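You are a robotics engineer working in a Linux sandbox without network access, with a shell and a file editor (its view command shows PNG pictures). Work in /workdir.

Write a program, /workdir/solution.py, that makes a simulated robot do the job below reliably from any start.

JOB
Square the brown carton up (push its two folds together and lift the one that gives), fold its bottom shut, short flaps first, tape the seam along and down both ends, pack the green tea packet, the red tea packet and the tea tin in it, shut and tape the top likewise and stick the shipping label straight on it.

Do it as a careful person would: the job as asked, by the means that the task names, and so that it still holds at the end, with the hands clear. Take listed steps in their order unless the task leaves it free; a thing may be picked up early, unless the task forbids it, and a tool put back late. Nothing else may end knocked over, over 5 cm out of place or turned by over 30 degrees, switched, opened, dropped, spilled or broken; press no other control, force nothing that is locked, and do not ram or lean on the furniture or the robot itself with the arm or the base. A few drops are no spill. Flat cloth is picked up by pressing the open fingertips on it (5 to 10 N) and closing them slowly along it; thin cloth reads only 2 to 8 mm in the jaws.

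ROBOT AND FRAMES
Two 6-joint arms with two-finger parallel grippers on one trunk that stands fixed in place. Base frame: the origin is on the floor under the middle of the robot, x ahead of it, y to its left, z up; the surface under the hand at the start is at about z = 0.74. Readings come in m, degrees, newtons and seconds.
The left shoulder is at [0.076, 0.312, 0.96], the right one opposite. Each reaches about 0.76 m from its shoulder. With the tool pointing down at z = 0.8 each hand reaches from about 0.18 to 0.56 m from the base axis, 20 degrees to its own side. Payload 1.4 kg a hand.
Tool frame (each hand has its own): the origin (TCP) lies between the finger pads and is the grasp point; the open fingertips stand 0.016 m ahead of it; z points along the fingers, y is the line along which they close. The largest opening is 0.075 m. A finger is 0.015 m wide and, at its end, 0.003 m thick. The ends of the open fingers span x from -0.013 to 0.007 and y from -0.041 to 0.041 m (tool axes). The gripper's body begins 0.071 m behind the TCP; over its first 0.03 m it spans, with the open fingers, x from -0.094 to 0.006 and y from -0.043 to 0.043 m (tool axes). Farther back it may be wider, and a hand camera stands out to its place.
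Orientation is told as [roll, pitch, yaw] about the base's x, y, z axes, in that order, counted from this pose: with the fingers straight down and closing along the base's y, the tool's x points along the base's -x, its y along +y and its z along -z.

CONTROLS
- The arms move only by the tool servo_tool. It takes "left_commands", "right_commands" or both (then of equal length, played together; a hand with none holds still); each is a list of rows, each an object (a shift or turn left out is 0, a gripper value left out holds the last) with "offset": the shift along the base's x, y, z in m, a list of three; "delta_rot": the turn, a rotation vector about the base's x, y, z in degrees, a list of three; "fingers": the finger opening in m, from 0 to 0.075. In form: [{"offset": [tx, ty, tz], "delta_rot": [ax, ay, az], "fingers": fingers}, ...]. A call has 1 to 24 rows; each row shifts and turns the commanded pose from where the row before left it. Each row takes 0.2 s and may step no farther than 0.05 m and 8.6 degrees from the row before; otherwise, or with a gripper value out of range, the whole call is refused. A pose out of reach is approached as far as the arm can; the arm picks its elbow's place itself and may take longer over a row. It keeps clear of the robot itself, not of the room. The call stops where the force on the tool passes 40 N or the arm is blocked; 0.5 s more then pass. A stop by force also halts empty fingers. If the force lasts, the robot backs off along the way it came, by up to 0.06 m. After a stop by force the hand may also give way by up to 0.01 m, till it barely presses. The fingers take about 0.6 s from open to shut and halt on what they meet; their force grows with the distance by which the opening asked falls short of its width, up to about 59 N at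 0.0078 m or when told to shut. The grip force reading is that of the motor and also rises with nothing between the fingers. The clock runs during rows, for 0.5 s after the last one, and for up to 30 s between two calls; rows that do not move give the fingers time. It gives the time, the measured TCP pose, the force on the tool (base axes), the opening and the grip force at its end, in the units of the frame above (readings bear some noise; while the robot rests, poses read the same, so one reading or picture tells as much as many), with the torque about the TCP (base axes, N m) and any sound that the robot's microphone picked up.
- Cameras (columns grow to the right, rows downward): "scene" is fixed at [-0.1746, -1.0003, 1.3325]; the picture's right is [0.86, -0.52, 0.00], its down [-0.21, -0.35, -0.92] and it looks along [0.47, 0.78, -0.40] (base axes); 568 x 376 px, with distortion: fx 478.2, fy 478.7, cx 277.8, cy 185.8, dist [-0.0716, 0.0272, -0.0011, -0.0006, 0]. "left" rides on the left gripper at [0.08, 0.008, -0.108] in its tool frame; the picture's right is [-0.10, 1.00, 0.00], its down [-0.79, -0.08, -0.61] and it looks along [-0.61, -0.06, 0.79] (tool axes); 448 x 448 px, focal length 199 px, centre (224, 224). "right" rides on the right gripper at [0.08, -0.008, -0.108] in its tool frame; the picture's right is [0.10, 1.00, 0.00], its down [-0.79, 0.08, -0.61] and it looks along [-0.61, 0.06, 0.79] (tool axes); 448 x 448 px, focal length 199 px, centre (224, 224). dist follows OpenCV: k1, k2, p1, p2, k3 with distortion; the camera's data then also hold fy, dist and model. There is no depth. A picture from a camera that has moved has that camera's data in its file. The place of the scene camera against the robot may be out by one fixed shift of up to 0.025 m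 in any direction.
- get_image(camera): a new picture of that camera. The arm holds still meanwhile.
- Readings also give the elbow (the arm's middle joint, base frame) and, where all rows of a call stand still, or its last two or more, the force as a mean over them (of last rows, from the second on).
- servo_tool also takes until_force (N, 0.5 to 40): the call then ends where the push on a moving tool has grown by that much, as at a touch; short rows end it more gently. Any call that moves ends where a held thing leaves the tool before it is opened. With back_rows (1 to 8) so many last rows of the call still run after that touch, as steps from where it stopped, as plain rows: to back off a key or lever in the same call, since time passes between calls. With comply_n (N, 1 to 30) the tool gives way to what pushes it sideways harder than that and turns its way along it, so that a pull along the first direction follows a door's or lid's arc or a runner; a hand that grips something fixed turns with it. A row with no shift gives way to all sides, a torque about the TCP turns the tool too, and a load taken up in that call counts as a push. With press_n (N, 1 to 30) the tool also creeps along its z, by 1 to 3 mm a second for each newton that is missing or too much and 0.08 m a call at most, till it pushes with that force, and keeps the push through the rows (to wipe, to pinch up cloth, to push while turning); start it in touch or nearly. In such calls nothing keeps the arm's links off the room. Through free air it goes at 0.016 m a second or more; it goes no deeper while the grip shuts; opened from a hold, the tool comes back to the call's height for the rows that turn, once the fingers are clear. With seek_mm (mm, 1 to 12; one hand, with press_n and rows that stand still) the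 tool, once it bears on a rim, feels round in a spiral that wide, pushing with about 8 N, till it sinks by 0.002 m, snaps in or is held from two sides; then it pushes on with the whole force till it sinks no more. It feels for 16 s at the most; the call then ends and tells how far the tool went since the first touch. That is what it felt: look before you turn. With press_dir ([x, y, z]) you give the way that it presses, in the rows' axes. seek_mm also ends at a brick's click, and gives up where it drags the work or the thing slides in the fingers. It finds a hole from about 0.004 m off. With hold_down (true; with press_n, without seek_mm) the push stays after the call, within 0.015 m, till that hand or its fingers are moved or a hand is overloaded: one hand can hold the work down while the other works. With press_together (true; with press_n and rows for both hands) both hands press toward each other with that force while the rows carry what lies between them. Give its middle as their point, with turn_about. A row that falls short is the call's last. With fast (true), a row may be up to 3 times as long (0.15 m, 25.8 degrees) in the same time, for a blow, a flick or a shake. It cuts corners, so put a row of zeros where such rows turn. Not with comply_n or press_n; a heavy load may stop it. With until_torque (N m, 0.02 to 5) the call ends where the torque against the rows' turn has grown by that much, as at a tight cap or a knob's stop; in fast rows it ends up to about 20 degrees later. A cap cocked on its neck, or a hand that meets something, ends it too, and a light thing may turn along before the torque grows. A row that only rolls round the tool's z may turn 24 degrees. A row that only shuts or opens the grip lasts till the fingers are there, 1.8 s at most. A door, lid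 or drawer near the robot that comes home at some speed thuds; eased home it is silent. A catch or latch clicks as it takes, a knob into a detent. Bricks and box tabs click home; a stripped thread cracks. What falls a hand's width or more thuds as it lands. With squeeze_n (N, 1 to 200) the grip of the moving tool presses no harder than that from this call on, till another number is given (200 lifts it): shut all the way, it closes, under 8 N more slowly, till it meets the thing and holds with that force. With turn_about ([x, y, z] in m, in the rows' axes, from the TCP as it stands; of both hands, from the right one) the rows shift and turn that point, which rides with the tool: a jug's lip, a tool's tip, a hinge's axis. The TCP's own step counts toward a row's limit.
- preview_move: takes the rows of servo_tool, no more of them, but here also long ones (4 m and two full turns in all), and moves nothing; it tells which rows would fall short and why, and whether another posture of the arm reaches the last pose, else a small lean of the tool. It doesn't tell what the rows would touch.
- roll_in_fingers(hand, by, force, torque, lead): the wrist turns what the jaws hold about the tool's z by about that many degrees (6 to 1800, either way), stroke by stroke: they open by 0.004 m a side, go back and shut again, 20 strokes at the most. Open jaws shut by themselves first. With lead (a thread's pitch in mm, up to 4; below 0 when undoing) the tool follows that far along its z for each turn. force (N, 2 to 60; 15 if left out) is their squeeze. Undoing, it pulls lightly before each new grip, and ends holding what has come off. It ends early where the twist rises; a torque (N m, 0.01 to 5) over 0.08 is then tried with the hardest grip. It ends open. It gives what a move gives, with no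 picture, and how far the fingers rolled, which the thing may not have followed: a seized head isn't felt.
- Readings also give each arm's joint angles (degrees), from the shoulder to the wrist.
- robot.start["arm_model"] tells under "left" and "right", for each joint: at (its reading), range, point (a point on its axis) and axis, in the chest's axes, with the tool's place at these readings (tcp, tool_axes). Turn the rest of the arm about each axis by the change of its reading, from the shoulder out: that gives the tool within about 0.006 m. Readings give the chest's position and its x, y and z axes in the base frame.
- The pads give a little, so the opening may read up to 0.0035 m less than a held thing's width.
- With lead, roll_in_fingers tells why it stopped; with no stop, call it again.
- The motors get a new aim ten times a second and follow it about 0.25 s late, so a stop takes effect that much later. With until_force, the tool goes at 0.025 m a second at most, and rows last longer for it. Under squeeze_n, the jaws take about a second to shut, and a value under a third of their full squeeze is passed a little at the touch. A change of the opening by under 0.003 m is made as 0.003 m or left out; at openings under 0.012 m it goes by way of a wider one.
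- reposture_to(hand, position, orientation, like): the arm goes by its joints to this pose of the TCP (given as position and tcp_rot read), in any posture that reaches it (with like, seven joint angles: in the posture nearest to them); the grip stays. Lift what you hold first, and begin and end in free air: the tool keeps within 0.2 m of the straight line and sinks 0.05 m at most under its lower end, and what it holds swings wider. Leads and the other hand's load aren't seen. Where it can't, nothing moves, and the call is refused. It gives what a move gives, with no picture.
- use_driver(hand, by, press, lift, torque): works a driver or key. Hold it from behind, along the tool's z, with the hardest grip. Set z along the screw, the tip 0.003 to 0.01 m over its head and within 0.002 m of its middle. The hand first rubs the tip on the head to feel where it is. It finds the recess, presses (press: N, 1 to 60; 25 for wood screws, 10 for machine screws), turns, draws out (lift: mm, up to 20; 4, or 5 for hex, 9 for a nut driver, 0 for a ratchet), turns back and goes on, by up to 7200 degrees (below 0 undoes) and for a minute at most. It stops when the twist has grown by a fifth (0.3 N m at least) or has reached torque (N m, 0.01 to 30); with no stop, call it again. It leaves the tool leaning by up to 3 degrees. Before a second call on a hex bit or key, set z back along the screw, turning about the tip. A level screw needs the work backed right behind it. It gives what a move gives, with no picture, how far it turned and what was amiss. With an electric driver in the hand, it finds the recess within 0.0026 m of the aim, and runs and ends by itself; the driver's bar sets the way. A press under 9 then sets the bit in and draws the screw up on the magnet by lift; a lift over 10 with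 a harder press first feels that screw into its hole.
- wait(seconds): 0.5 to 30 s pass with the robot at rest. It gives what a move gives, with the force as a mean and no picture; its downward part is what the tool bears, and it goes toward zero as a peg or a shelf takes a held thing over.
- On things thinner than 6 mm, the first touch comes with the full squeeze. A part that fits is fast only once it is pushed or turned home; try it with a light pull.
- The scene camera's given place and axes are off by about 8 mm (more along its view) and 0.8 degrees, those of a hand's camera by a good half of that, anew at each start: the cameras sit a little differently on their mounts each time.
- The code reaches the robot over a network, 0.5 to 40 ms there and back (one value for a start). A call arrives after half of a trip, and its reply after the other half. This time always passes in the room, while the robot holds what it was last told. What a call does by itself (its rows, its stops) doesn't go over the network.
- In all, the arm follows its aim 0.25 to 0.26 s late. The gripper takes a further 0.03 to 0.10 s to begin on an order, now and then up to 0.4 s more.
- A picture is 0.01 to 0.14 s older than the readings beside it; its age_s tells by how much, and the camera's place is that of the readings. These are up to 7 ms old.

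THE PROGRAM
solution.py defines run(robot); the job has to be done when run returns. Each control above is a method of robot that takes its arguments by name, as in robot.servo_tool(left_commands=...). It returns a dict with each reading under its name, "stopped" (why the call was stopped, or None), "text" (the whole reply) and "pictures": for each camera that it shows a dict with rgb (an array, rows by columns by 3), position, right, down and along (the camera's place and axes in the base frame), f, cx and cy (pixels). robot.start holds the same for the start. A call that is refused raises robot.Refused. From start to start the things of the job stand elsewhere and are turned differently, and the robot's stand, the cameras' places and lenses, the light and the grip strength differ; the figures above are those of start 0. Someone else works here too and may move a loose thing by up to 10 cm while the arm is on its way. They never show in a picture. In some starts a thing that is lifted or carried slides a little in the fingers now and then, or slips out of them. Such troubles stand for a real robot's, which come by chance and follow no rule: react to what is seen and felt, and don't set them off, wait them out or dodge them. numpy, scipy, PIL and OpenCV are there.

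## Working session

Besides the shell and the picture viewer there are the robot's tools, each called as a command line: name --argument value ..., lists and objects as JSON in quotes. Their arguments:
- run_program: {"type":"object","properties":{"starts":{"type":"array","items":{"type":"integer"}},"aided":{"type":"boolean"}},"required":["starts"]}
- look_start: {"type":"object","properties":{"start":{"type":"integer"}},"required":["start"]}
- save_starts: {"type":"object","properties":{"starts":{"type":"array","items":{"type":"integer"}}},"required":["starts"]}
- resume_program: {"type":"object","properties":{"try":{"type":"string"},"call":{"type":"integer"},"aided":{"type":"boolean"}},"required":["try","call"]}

Start 0 reads:
t: 0.0
left_position: [0.2457, 0.4744, 1.0207]
left_tcp_rot: [0.5, 0.0, 0.6]
left_contact_force: [-0.3, 1.0, -0.6]
left_wrist_torque: [0.05, -0.01, -0.01]
left_finger_gap: 0.0751
left_gripper_force: 0.2
left_joint angles: [-37.0, 3.9, 0.0, 91.3, 84.5, 90.4, -36.4]
left_elbow: [0.09, 0.3231, 1.2229]
right_position: [0.3158, -0.112, 0.9648]
right_tcp_rot: [0.1, -0.4, 0.6]
right_contact_force: [-0.5, -0.8, -0.3]
right_wrist_torque: [0.0, 0.01, 0.02]
right_finger_gap: 0.0751
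right_gripper_force: 0.1
right_joint angles: [32.2, 17.7, 0.0, 87.5, 74.4, 90.1, 31.6]
right_elbow: [0.1452, -0.2471, 1.2121]
chest position: [0.0, -0.0002, 0.9599]
chest axes: [[1.0, 0.0004, 0.0], [-0.0004, 1.0, 0.0], [0.0, 0.0, 1.0]]
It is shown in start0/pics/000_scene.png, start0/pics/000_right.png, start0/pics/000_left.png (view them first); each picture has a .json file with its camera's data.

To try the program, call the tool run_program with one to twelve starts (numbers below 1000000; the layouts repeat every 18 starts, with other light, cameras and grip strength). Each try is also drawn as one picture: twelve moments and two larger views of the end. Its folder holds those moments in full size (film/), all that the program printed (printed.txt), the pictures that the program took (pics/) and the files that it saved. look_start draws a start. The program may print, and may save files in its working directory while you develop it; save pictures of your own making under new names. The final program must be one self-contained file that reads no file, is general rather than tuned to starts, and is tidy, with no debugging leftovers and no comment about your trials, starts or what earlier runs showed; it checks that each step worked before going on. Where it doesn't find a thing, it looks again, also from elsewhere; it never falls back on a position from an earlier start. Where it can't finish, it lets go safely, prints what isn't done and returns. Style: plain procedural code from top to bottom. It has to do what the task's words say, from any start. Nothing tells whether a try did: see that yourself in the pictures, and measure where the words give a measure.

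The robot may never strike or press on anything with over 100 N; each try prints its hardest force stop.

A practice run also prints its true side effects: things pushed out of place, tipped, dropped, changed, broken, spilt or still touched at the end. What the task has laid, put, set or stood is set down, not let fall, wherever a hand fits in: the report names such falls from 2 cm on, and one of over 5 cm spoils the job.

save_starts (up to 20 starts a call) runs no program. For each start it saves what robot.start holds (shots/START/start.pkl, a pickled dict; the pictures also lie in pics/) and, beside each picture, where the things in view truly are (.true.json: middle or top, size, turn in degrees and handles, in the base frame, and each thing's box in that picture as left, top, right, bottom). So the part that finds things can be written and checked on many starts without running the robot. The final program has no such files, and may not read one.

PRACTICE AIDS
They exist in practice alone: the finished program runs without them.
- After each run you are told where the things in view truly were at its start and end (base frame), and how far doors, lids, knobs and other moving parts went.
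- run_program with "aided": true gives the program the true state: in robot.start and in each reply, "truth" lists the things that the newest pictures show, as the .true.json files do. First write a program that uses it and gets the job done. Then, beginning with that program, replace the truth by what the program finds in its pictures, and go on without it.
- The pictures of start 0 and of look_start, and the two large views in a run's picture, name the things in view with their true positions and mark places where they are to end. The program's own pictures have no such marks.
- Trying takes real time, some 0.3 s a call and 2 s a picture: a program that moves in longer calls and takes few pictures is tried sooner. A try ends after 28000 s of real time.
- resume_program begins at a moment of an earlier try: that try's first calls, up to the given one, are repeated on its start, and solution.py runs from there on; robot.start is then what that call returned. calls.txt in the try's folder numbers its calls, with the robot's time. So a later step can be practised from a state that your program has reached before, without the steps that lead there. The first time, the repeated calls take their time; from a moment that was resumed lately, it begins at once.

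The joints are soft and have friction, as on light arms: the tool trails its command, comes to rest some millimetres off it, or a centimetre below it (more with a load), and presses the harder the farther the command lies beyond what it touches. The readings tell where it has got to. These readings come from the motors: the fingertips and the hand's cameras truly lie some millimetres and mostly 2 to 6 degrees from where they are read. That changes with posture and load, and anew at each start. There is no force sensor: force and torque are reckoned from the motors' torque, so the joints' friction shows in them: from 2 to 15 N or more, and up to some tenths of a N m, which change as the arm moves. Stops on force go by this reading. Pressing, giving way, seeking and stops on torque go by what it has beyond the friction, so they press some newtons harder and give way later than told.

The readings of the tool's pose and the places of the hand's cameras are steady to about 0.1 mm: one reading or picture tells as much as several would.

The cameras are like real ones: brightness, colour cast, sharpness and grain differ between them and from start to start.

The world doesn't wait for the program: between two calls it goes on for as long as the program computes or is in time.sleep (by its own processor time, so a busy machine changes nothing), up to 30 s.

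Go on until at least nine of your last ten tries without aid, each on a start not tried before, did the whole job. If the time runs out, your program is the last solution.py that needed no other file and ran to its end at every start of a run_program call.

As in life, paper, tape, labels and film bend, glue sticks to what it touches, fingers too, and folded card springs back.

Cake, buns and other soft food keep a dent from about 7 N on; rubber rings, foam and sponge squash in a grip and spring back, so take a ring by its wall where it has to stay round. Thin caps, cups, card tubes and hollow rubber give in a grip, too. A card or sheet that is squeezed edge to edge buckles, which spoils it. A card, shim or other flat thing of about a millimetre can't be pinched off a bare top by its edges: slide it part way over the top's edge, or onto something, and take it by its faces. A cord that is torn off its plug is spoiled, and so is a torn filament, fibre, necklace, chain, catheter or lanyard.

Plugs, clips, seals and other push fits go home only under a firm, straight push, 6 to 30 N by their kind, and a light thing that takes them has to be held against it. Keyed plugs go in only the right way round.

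```bash
cd /workdir; ls -laR . | head -50; cat start0/pics/*.json; nproc; free -g; python3 -V
```

```text
.:
total 16
drwxr-xr-x  4 agent agent 4096 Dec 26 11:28 .
drwxr-xr-x 22 root  root  4096 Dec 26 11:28 ..
drwxr-xr-x  2 agent agent 4096 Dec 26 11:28 pics
drwxr-xr-x  3 agent agent 4096 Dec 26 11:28 start0

./pics:
total 8
drwxr-xr-x 2 agent agent 4096 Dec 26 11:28 .
drwxr-xr-x 4 agent agent 4096 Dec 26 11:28 ..

./start0:
total 12
drwxr-xr-x 3 agent agent 4096 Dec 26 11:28 .
drwxr-xr-x 4 agent agent 4096 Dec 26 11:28 ..
drwxr-xr-x 2 agent agent 4096 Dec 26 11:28 pics

./start0/pics:
total 908
drwxr-xr-x 2 agent agent   4096 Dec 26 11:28 .
drwxr-xr-x 3 agent agent   4096 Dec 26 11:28 ..
-rw-r--r-- 1 agent agent    196 Jan  1  1970 000_left.json
-rw-r--r-- 1 agent agent 294549 Jan  1  1970 000_left.png
-rw-r--r-- 1 agent agent    198 Jan  1  1970 000_right.json
-rw-r--r-- 1 agent agent 294785 Jan  1  1970 000_right.png
-rw-r--r-- 1 agent agent    280 Jan  1  1970 000_scene.json
-rw-r--r-- 1 agent agent 318359 Jan  1  1970 000_scene.png
{"position": [0.1659, 0.4807, 1.1276], "right": [0.0877, 0.9961, 0.0078], "down": [0.7875, -0.0742, 0.6118], "along": [0.61, -0.0475, -0.7909], "f": 198.6, "cx": 224.0, "cy": 224.0, "age_s": 0.03}{"position": [0.2365, -0.1208, 1.0725], "right": [-0.1079, 0.9942, 0.0014], "down": [0.7818, 0.084, 0.6178], "along": [0.6141, 0.0677, -0.7863], "f": 198.6, "cx": 224.0, "cy": 224.0, "age_s": 0.027}{"position": [-0.1746, -1.0003, 1.3325], "right": [0.8558, -0.5172, 0.0], "down": [-0.2086, -0.3451, -0.9151], "along": [0.4733, 0.7832, -0.4032], "f": 478.2, "cx": 277.8, "cy": 185.8, "fy": 478.7, "dist": [-0.0716, 0.0272, -0.0011, -0.0006, 0], "model": "radial", "age_s": 0.046}2
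               total        used        free      shared  buff/cache   available
Mem:               3           0           3           0           0           3
Swap:              0           0           0
Python 3.13.15
```

View /workdir/start0/pics/000_scene.png

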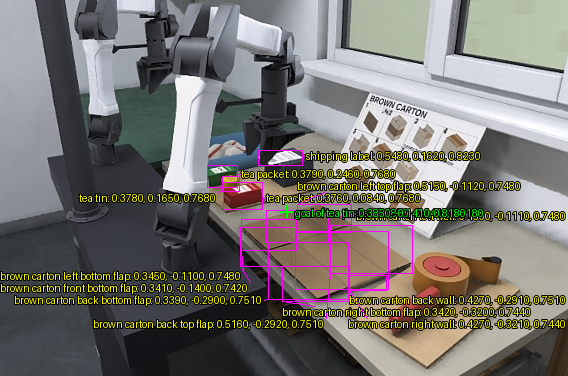

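View /workdir/start0/pics/000_right.png

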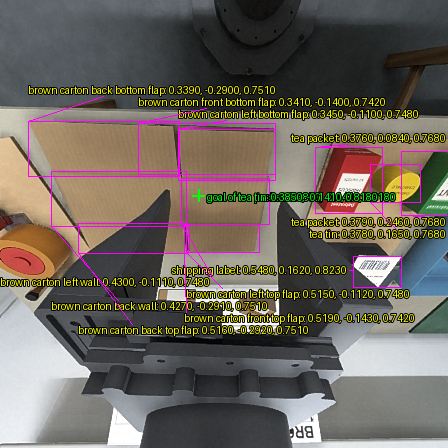

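View /workdir/start0/pics/000_left.png

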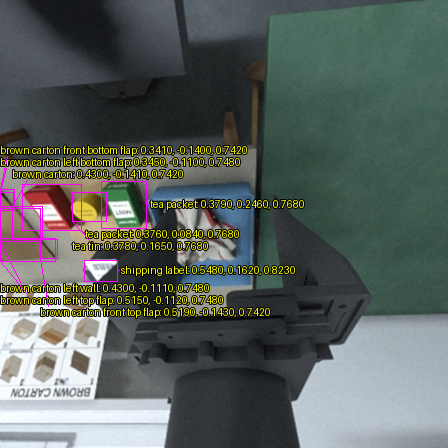

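save_starts --starts '[0,1,2,3,4,5,6,7,8,9,10,11,12,13,14,15,16,17]'

```text
shots/0: start.pkl, pics/000_scene.true.json, pics/000_right.true.json, pics/000_left.true.json
shots/1: start.pkl, pics/000_scene.true.json, pics/000_right.true.json, pics/000_left.true.json
shots/2: start.pkl, pics/000_scene.true.json, pics/000_right.true.json, pics/000_left.true.json
shots/3: start.pkl, pics/000_scene.true.json, pics/000_right.true.json, pics/000_left.true.json
shots/4: start.pkl, pics/000_scene.true.json, pics/000_right.true.json, pics/000_left.true.json
shots/5: start.pkl, pics/000_scene.true.json, pics/000_right.true.json, pics/000_left.true.json
shots/6: start.pkl, pics/000_scene.true.json, pics/000_right.true.json, pics/000_left.true.json
shots/7: start.pkl, pics/000_scene.true.json, pics/000_right.true.json, pics/000_left.true.json
shots/8: start.pkl, pics/000_scene.true.json, pics/000_right.true.json, pics/000_left.true.json
shots/9: start.pkl, pics/000_scene.true.json, pics/000_right.true.json, pics/000_left.true.json
shots/10: start.pkl, pics/000_scene.true.json, pics/000_right.true.json, pics/000_left.true.json
shots/11: start.pkl, pics/000_scene.true.json, pics/000_right.true.json, pics/000_left.true.json
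shots/12: start.pkl, pics/000_scene.true.json, pics/000_right.true.json, pics/000_left.true.json
shots/13: start.pkl, pics/000_scene.true.json, pics/000_right.true.json, pics/000_left.true.json
shots/14: start.pkl, pics/000_scene.true.json, pics/000_right.true.json, pics/000_left.true.json
shots/15: start.pkl, pics/000_scene.true.json, pics/000_right.true.json, pics/000_left.true.json
shots/16: start.pkl, pics/000_scene.true.json, pics/000_right.true.json, pics/000_left.true.json
shots/17: start.pkl, pics/000_scene.true.json, pics/000_right.true.json, pics/000_left.true.json
```

```bash
cd /workdir; ls -R shots/0; cat shots/0/pics/000_scene.true.json; echo; python3 -c "
import pickle
s=pickle.load(open('shots/0/start.pkl','rb'))
for k,v in s.items():
    if k=='pictures':
        for c,p in v.items(): print(c,{kk:(vv if kk!='rgb' else vv.shape) for kk,vv in p.items()})
    else: print(k,v)
"; pip list 2>/dev/null
```

```text
shots/0:
pics
start.pkl

shots/0/pics:
000_left.json
000_left.png
000_left.true.json
000_right.json
000_right.png
000_right.true.json
000_scene.json
000_scene.png
000_scene.true.json
{"time_s": 0.0, "things": [{"name": "brown carton", "centre": [0.43, -0.141, 0.742], "size": [0.21, 0.101, 0.004], "yaw": -91.0, "tilt": 0, "foot_top_z": [0.74, 0.743]}, {"name": "tea packet", "centre": [0.379, 0.246, 0.768], "size": [0.052, 0.095, 0.04], "yaw": -91.0, "tilt": 0, "foot_top_z": [0.748, 0.788], "box": [207, 165, 237, 187]}, {"name": "brown carton inside", "top": [0.385, -0.141, 0.818], "size": [0.198, 0.138], "yaw": -91.0}, {"name": "tea packet", "centre": [0.376, 0.084, 0.768], "size": [0.052, 0.095, 0.04], "yaw": -91.0, "tilt": 0, "foot_top_z": [0.748, 0.788], "box": [223, 182, 262, 209]}, {"name": "tea tin", "centre": [0.378, 0.165, 0.768], "size": [0.05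, 0.05, 0.041], "yaw": -91.0, "tilt": 0, "foot_top_z": [0.748, 0.789], "box": [222, 176, 239, 191]}, {"name": "shipping label", "centre": [0.548, 0.162, 0.823], "size": [0.076, 0.114, 0.0], "yaw": -91.0, "tilt": 0, "foot_top_z": [0.822, 0.824], "box": [258, 150, 302, 165]}, {"name": "brown carton left bottom flap", "centre": [0.345, -0.11, 0.748], "handles": [[0.315, -0.133, 0.749]], "moves": "turns", "axis": [-0.02, -1.0, 0.03], "pivot": [0.384, -0.11, 0.748], "now": 0.0, "shut_open": [90.0, 0.0], "box": [241, 219, 296, 250]}, {"name": "brown carton front bottom flap", "centre": [0.341, -0.14, 0.742], "handles": [[0.312, -0.105, 0.742]], "moves": "turns", "axis": [0.02, 1.0, 0.0], "pivot": [0.379, -0.14, 0.742], "now": 0.0, "shut_open": [90.0, 0.0], "box": [240, 227, 291, 266]}, {"name": "brown carton left wall", "centre": [0.43, -0.111, 0.748], "moves": "turns", "axis": [-1.0, 0.02, 0.0], "pivot": [0.429, -0.186, 0.749], "now": 2.0, "shut_open": [90.0, 0.0], "box": [266, 210, 328, 242]}, {"name": "brown carton back bottom flap", "centre": [0.339, -0.29, 0.751], "handles": [[0.308, -0.323, 0.751]], "moves": "turns", "axis": [-0.02, -1.0, 0.0], "pivot": [0.377, -0.29, 0.751], "now": 0.0, "shut_open": [90.0, 0.0], "box": [268, 242, 348, 299]}, {"name": "brown carton left top flap", "centre": [0.515, -0.112, 0.748], "handles": [[0.545, -0.113, 0.748]], "moves": "turns", "axis": [0.02, 1.0, -0.03], "pivot": [0.477, -0.112, 0.748], "now": 0.0, "shut_open": [90.0, 0.0], "box": [297, 204, 351, 232]}, {"name": "brown carton back wall", "centre": [0.427, -0.291, 0.751], "moves": "turns", "axis": [-1.0, 0.02, 0.0], "pivot": [0.426, -0.396, 0.749], "now": 178.0, "shut_open": [90.0, 0.0], "box": [295, 231, 388, 289]}, {"name": "brown carton right bottom flap", "centre": [0.342, -0.32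, 0.744], "handles": [[0.313, -0.295, 0.744]], "moves": "turns", "axis": [0.02, 1.0, -0.03], "pivot": [0.38, -0.32, 0.744], "now": -0.0, "shut_open": [90.0, 0.0], "box": [282, 266, 349, 301]}, {"name": "brown carton front top flap", "centre": [0.519, -0.143, 0.742], "handles": [[0.548, -0.143, 0.742]], "moves": "turns", "axis": [-0.02, -1.0, 0.0], "pivot": [0.48, -0.142, 0.742], "now": 0.0, "shut_open": [90.0, 0.0]}, {"name": "brown carton right wall", "centre": [0.427, -0.321, 0.744], "moves": "turns", "axis": [-1.0, 0.02, 0.0], "pivot": [0.428, -0.246, 0.743], "now": 2.0, "shut_open": [90.0, 0.0], "box": [349, 275, 386, 290]}, {"name": "brown carton back top flap", "centre": [0.516, -0.292, 0.751], "handles": [[0.546, -0.293, 0.751]], "moves": "turns", "axis": [0.02, 1.0, 0.0], "pivot": [0.478, -0.292, 0.751], "now": 0.0, "shut_open": [90.0, 0.0], "box": [330, 225, 412, 273]}]}
stopped None
text t: 0.0
left_position: [0.2457, 0.4744, 1.0207]
left_tcp_rot: [0.5, 0.0, 0.6]
left_contact_force: [-0.3, 1.0, -0.6]
left_wrist_torque: [0.05, -0.01, -0.01]
left_finger_gap: 0.0751
left_gripper_force: 0.2
left_joint angles: [-37.0, 3.9, 0.0, 91.3, 84.5, 90.4, -36.4]
left_elbow: [0.09, 0.3231, 1.2229]
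right_position: [0.3158, -0.112, 0.9648]
right_tcp_rot: [0.1, -0.4, 0.6]
right_contact_force: [-0.5, -0.8, -0.3]
right_wrist_torque: [0.0, 0.01, 0.02]
right_finger_gap: 0.0751
right_gripper_force: 0.1
right_joint angles: [32.2, 17.7, 0.0, 87.5, 74.4, 90.1, 31.6]
right_elbow: [0.1452, -0.2471, 1.2121]
chest position: [0.0, -0.0002, 0.9599]
chest axes: [[1.0, 0.0004, 0.0], [-0.0004, 1.0, 0.0], [0.0, 0.0, 1.0]]
t 0.0
left_position [0.2457, 0.4744, 1.0207]
left_tcp_rot [0.5, 0.0, 0.6]
left_contact_force [-0.3, 1.0, -0.6]
left_wrist_torque [0.05, -0.01, -0.01]
left_finger_gap 0.0751
left_gripper_force 0.2
left_joint angles [-37.0, 3.9, 0.0, 91.3, 84.5, 90.4, -36.4]
left_elbow [0.09, 0.3231, 1.2229]
right_position [0.3158, -0.112, 0.9648]
right_tcp_rot [0.1, -0.4, 0.6]
right_contact_force [-0.5, -0.8, -0.3]
right_wrist_torque [0.0, 0.01, 0.02]
right_finger_gap 0.0751
right_gripper_force 0.1
right_joint angles [32.2, 17.7, 0.0, 87.5, 74.4, 90.1, 31.6]
right_elbow [0.1452, -0.2471, 1.2121]
chest position [0.0, -0.0002, 0.9599]
chest axes [[1.0, 0.0004, 0.0], [-0.0004, 1.0, 0.0], [0.0, 0.0, 1.0]]
scene {'position': array([-0.1746, -1.0003,  1.3325]), 'right': array([ 0.8558, -0.5172,  0.    ]), 'down': array([-0.2086, -0.3451, -0.9151]), 'along': array([ 0.4733,  0.7832, -0.4032]), 'f': 478.2, 'cx': 277.8, 'cy': 185.8, 'fy': 478.7, 'dist': array([-0.0716,  0.0272, -0.0011, -0.0006,  0.    ]), 'model': 'radial', 'age_s': 0.046, 'rgb': (376, 568, 3)}
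right {'position': array([ 0.2365, -0.1208,  1.0725]), 'right': array([-0.1079,  0.9942,  0.0014]), 'down': array([0.7818, 0.084 , 0.6178]), 'along': array([ 0.6141,  0.0677, -0.7863]), 'f': 198.6, 'cx': 224.0, 'cy': 224.0, 'age_s': 0.027, 'rgb': (448, 448, 3)}
left {'position': array([0.1659, 0.4807, 1.1276]), 'right': array([0.0877, 0.9961, 0.0078]), 'down': array([ 0.7875, -0.0742,  0.6118]), 'along': array([ 0.61  , -0.0475, -0.7909]), 'f': 198.6, 'cx': 224.0, 'cy': 224.0, 'age_s': 0.03, 'rgb': (448, 448, 3)}
arm_model {'left': {'at': [-36.98, 3.94, 0.0, 91.26, 84.52, 90.37, -36.45], 'range': [[-148.0, 173.0], [-88.0, 118.0], [0.0, 0.0], [2.0, 175.0], [-88.0, 88.0], [2.0, 178.0], [-118.0, 118.0]], 'point': [[0.06, 0.3, -0.0409], [0.076, 0.312, 0.0], [0.076, 0.312, 0.0], [0.0905, 0.3229, 0.2634], [0.2897, 0.473, 0.3009], [0.3216, 0.497, 0.2271], [0.29, 0.4735, 0.1916]], 'axis': [[0.0, 0.0, -1.0], [-0.6016, 0.7988, 0.0], [0.0, 0.0, 0.0], [-0.6016, 0.7988, 0.0], [-0.6016, 0.7988, 0.0], [0.7988, 0.6016, 0.0049], [0.0, -0.0081, 1.0]], 'slides': [False, False, False, False, False, False, False], 'tcp': [0.246, 0.4742, 0.0606], 'tool_axes': [[-1.0, -0.0093, -0.0001], [-0.0093, 0.9999, 0.0081], [0.0, 0.0081, -1.0]]}, 'right': {'at': [32.21, 17.68, 0.0, 87.51, 74.44, 90.09, 31.64], 'range': [[-148.0, 173.0], [-88.0, 118.0], [0.0, 0.0], [2.0, 175.0], [-88.0, 88.0], [2.0, 178.0], [-118.0, 118.0]], 'point': [[0.06, -0.3, -0.0409], [0.0769, -0.2893, 0.0], [0.0769, -0.2893, 0.0], [0.1448, -0.2466, 0.2515], [0.3581, -0.1122, 0.2452], [0.3919, -0.0909, 0.1715], [0.3588, -0.1119, 0.1359]], 'axis': [[0.0, 0.0, 1.0], [-0.533, 0.8461, 0.0], [0.0, 0.0, 0.0], [-0.533, 0.8461, 0.0], [-0.533, 0.8461, 0.0], [-0.8461, -0.533, -0.0064], [0.0063, 0.002, -1.0]], 'slides': [False, False, False, False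, False, False, False], 'tcp': [0.3156, -0.112, 0.0047], 'tool_axes': [[-0.9999, -0.0099, -0.0063], [-0.0099, 1.0, 0.002], [0.0063, 0.002, -1.0]]}}
```

```bash
cd /workdir; python3 -c "
import cv2, numpy as np, pickle
print(cv2.__version__, np.__version__)
ims=[]
for i in range(18):
    s=pickle.load(open(f'shots/{i}/start.pkl','rb'))
    ims.append(s['scene']['rgb'][:,:,::-1])
    print(i, s['scene']['rgb'].shape, s['scene']['position'], s['left_position'], s['right_position'], s['chest position'])
ims=[cv2.resize(i,(568,376)) for i in ims]
for k in range(2):
    m=np.vstack([np.hstack(ims[k*9+r*3:k*9+r*3+3]) for r in range(3)])
    cv2.imwrite(f'pics/m{k}.png',m)
s=pickle.load(open('shots/0/start.pkl','rb'))
cv2.imwrite('pics/s0.png',cv2.resize(s['scene']['rgb'][60:376,150:568,::-1],None,fx=3.5,fy=3.5,interpolation=cv2.INTER_CUBIC))
cv2.imwrite('pics/r0.png',cv2.resize(s['right']['rgb'][:,:,::-1],None,fx=2.5,fy=2.5,interpolation=cv2.INTER_CUBIC))
"; python3 -c "import scipy; print(scipy.__version__)"; python3 -c "import mujoco"; python3 -c "import matplotlib"; which gcc g++
```

```text
4.12.0 2.3.5
1.16.1Traceback (most recent call last):
  File "<string>", line 7, in <module>
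    ims.append(s['scene']['rgb'][:,:,::-1])
               ~^^^^^^^^^
KeyError: 'scene'
Traceback (most recent call last):
  File "<string>", line 1, in <module>
    import matplotlib
ModuleNotFoundError: No module named 'matplotlib'
which: no gcc in (/usr/local/sbin:/usr/local/bin:/usr/sbin:/usr/bin:/sbin:/bin)
which: no g++ in (/usr/local/sbin:/usr/local/bin:/usr/sbin:/usr/bin:/sbin:/bin)
```

View /workdir/pics/s0.png

```text
The path /workdir/pics/s0.png does not exist. Please provide a valid path.
```

View /workdir/pics/m0.png

```text
The path /workdir/pics/m0.png does not exist. Please provide a valid path.
```

View /workdir/pics/m1.png

```text
The path /workdir/pics/m1.png does not exist. Please provide a valid path.
```

```bash
cd /workdir; python3 -c "
import cv2, numpy as np, pickle
ims=[]
for i in range(18):
    s=pickle.load(open(f'shots/{i}/start.pkl','rb'))
    p=s['pictures']
    ims.append(p['scene']['rgb'][:,:,::-1])
    print(i, p['scene']['rgb'].shape, p['scene']['position'], s['left_position'], s['right_position'], s['chest position'])
ims=[cv2.resize(i,(568,376)) for i in ims]
for k in range(2):
    m=np.vstack([np.hstack(ims[k*9+r*3:k*9+r*3+3]) for r in range(3)])
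    cv2.imwrite(f'pics/m{k}.png',m)
s=pickle.load(open('shots/0/start.pkl','rb'))['pictures']
cv2.imwrite('pics/s0.png',cv2.resize(s['scene']['rgb'][60:376,150:568,::-1],None,fx=3.5,fy=3.5,interpolation=cv2.INTER_CUBIC))
cv2.imwrite('pics/r0.png',cv2.resize(s['right']['rgb'][:,:,::-1],None,fx=2.5,fy=2.5,interpolation=cv2.INTER_CUBIC))
"
```

```text
0 (376, 568, 3) [-0.1746 -1.0003  1.3325] [0.2457, 0.4744, 1.0207] [0.3158, -0.112, 0.9648] [0.0, -0.0002, 0.9599]
1 (376, 568, 3) [ 0.1577 -0.9453  1.0526] [0.3209, 0.0907, 0.9649] [0.2897, -0.1666, 1.0115] [0.0001, 0.0002, 0.9602]
2 (376, 568, 3) [-0.1121 -1.0731  1.2399] [0.3329, 0.2142, 0.9997] [0.3239, -0.0805, 0.965] [0.0001, -0.0, 0.9601]
3 (376, 568, 3) [-0.0222 -1.6128  1.3265] [0.3124, 0.1186, 0.9652] [0.3444, -0.1941, 0.9647] [-0.0001, -0.0, 0.96]
4 (376, 568, 3) [ 0.3539 -0.8983  1.3789] [0.2944, 0.4025, 0.9622] [0.315, -0.2394, 0.9882] [0.0001, 0.0001, 0.9601]
5 (376, 568, 3) [ 0.179  -0.8571  1.0964] [0.3023, 0.1419, 0.9646] [0.3089, -0.1282, 0.9885] [-0.0001, -0.0, 0.9599]
6 (376, 568, 3) [-0.0154  0.0463  1.7773] [0.2931, 0.4043, 0.9887] [0.3021, -0.2546, 0.9644] [-0.0001, -0.0001, 0.9599]
7 (376, 568, 3) [-0.076  -0.8353  1.0661] [0.3086, 0.1278, 0.9648] [0.3184, -0.101, 0.9649] [0.0001, 0.0001, 0.9598]
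8 (376, 568, 3) [ 0.264  -0.196   1.7285] [0.3037, 0.1392, 1.013] [0.2663, -0.0704, 1.0167] [-0.0, -0.0001, 0.96]
9 (376, 568, 3) [-0.0911 -0.7211  1.1791] [0.2785, 0.4341, 0.9646] [0.3275, -0.2214, 0.9972] [-0.0002, -0.0, 0.96]
10 (376, 568, 3) [ 0.0994 -0.8493  1.2187] [0.3082, 0.1296, 0.9649] [0.3109, -0.1281, 0.9652] [0.0002, 0.0, 0.9601]
11 (376, 568, 3) [ 0.1171 -0.759   1.2383] [0.2567, 0.4605, 1.007] [0.252, -0.1043, 1.0152] [-0.0, -0.0001, 0.9601]
12 (376, 568, 3) [-0.1147 -1.2156  1.2013] [0.2659, 0.0618, 0.965] [0.3415, -0.1983, 0.9648] [-0.0, -0.0001, 0.96]
13 (376, 568, 3) [ 0.1986 -0.9171  1.1559] [0.3208, 0.0925, 0.9651] [0.3351, -0.2088, 0.9646] [0.0, 0.0, 0.9601]
14 (376, 568, 3) [-0.0711 -0.6879  1.152 ] [0.2609, 0.4572, 1.0131] [0.3457, -0.1916, 0.9647] [0.0001, -0.0, 0.9599]
15 (376, 568, 3) [-0.1006 -0.7892  1.1167] [0.3165, 0.105, 0.9651] [0.2599, -0.0871, 1.0071] [0.0002, -0.0001, 0.9601]
16 (376, 568, 3) [-0.004  -0.7852  1.1234] [0.3297, 0.2209, 0.9642] [0.2617, -0.0766, 0.9875] [0.0001, -0.0, 0.96]
17 (376, 568, 3) [ 0.1729 -0.195   1.7316] [0.3531, 0.1807, 0.9647] [0.2677, -0.0631, 0.9646] [-0.0, 0.0002, 0.9601]
```

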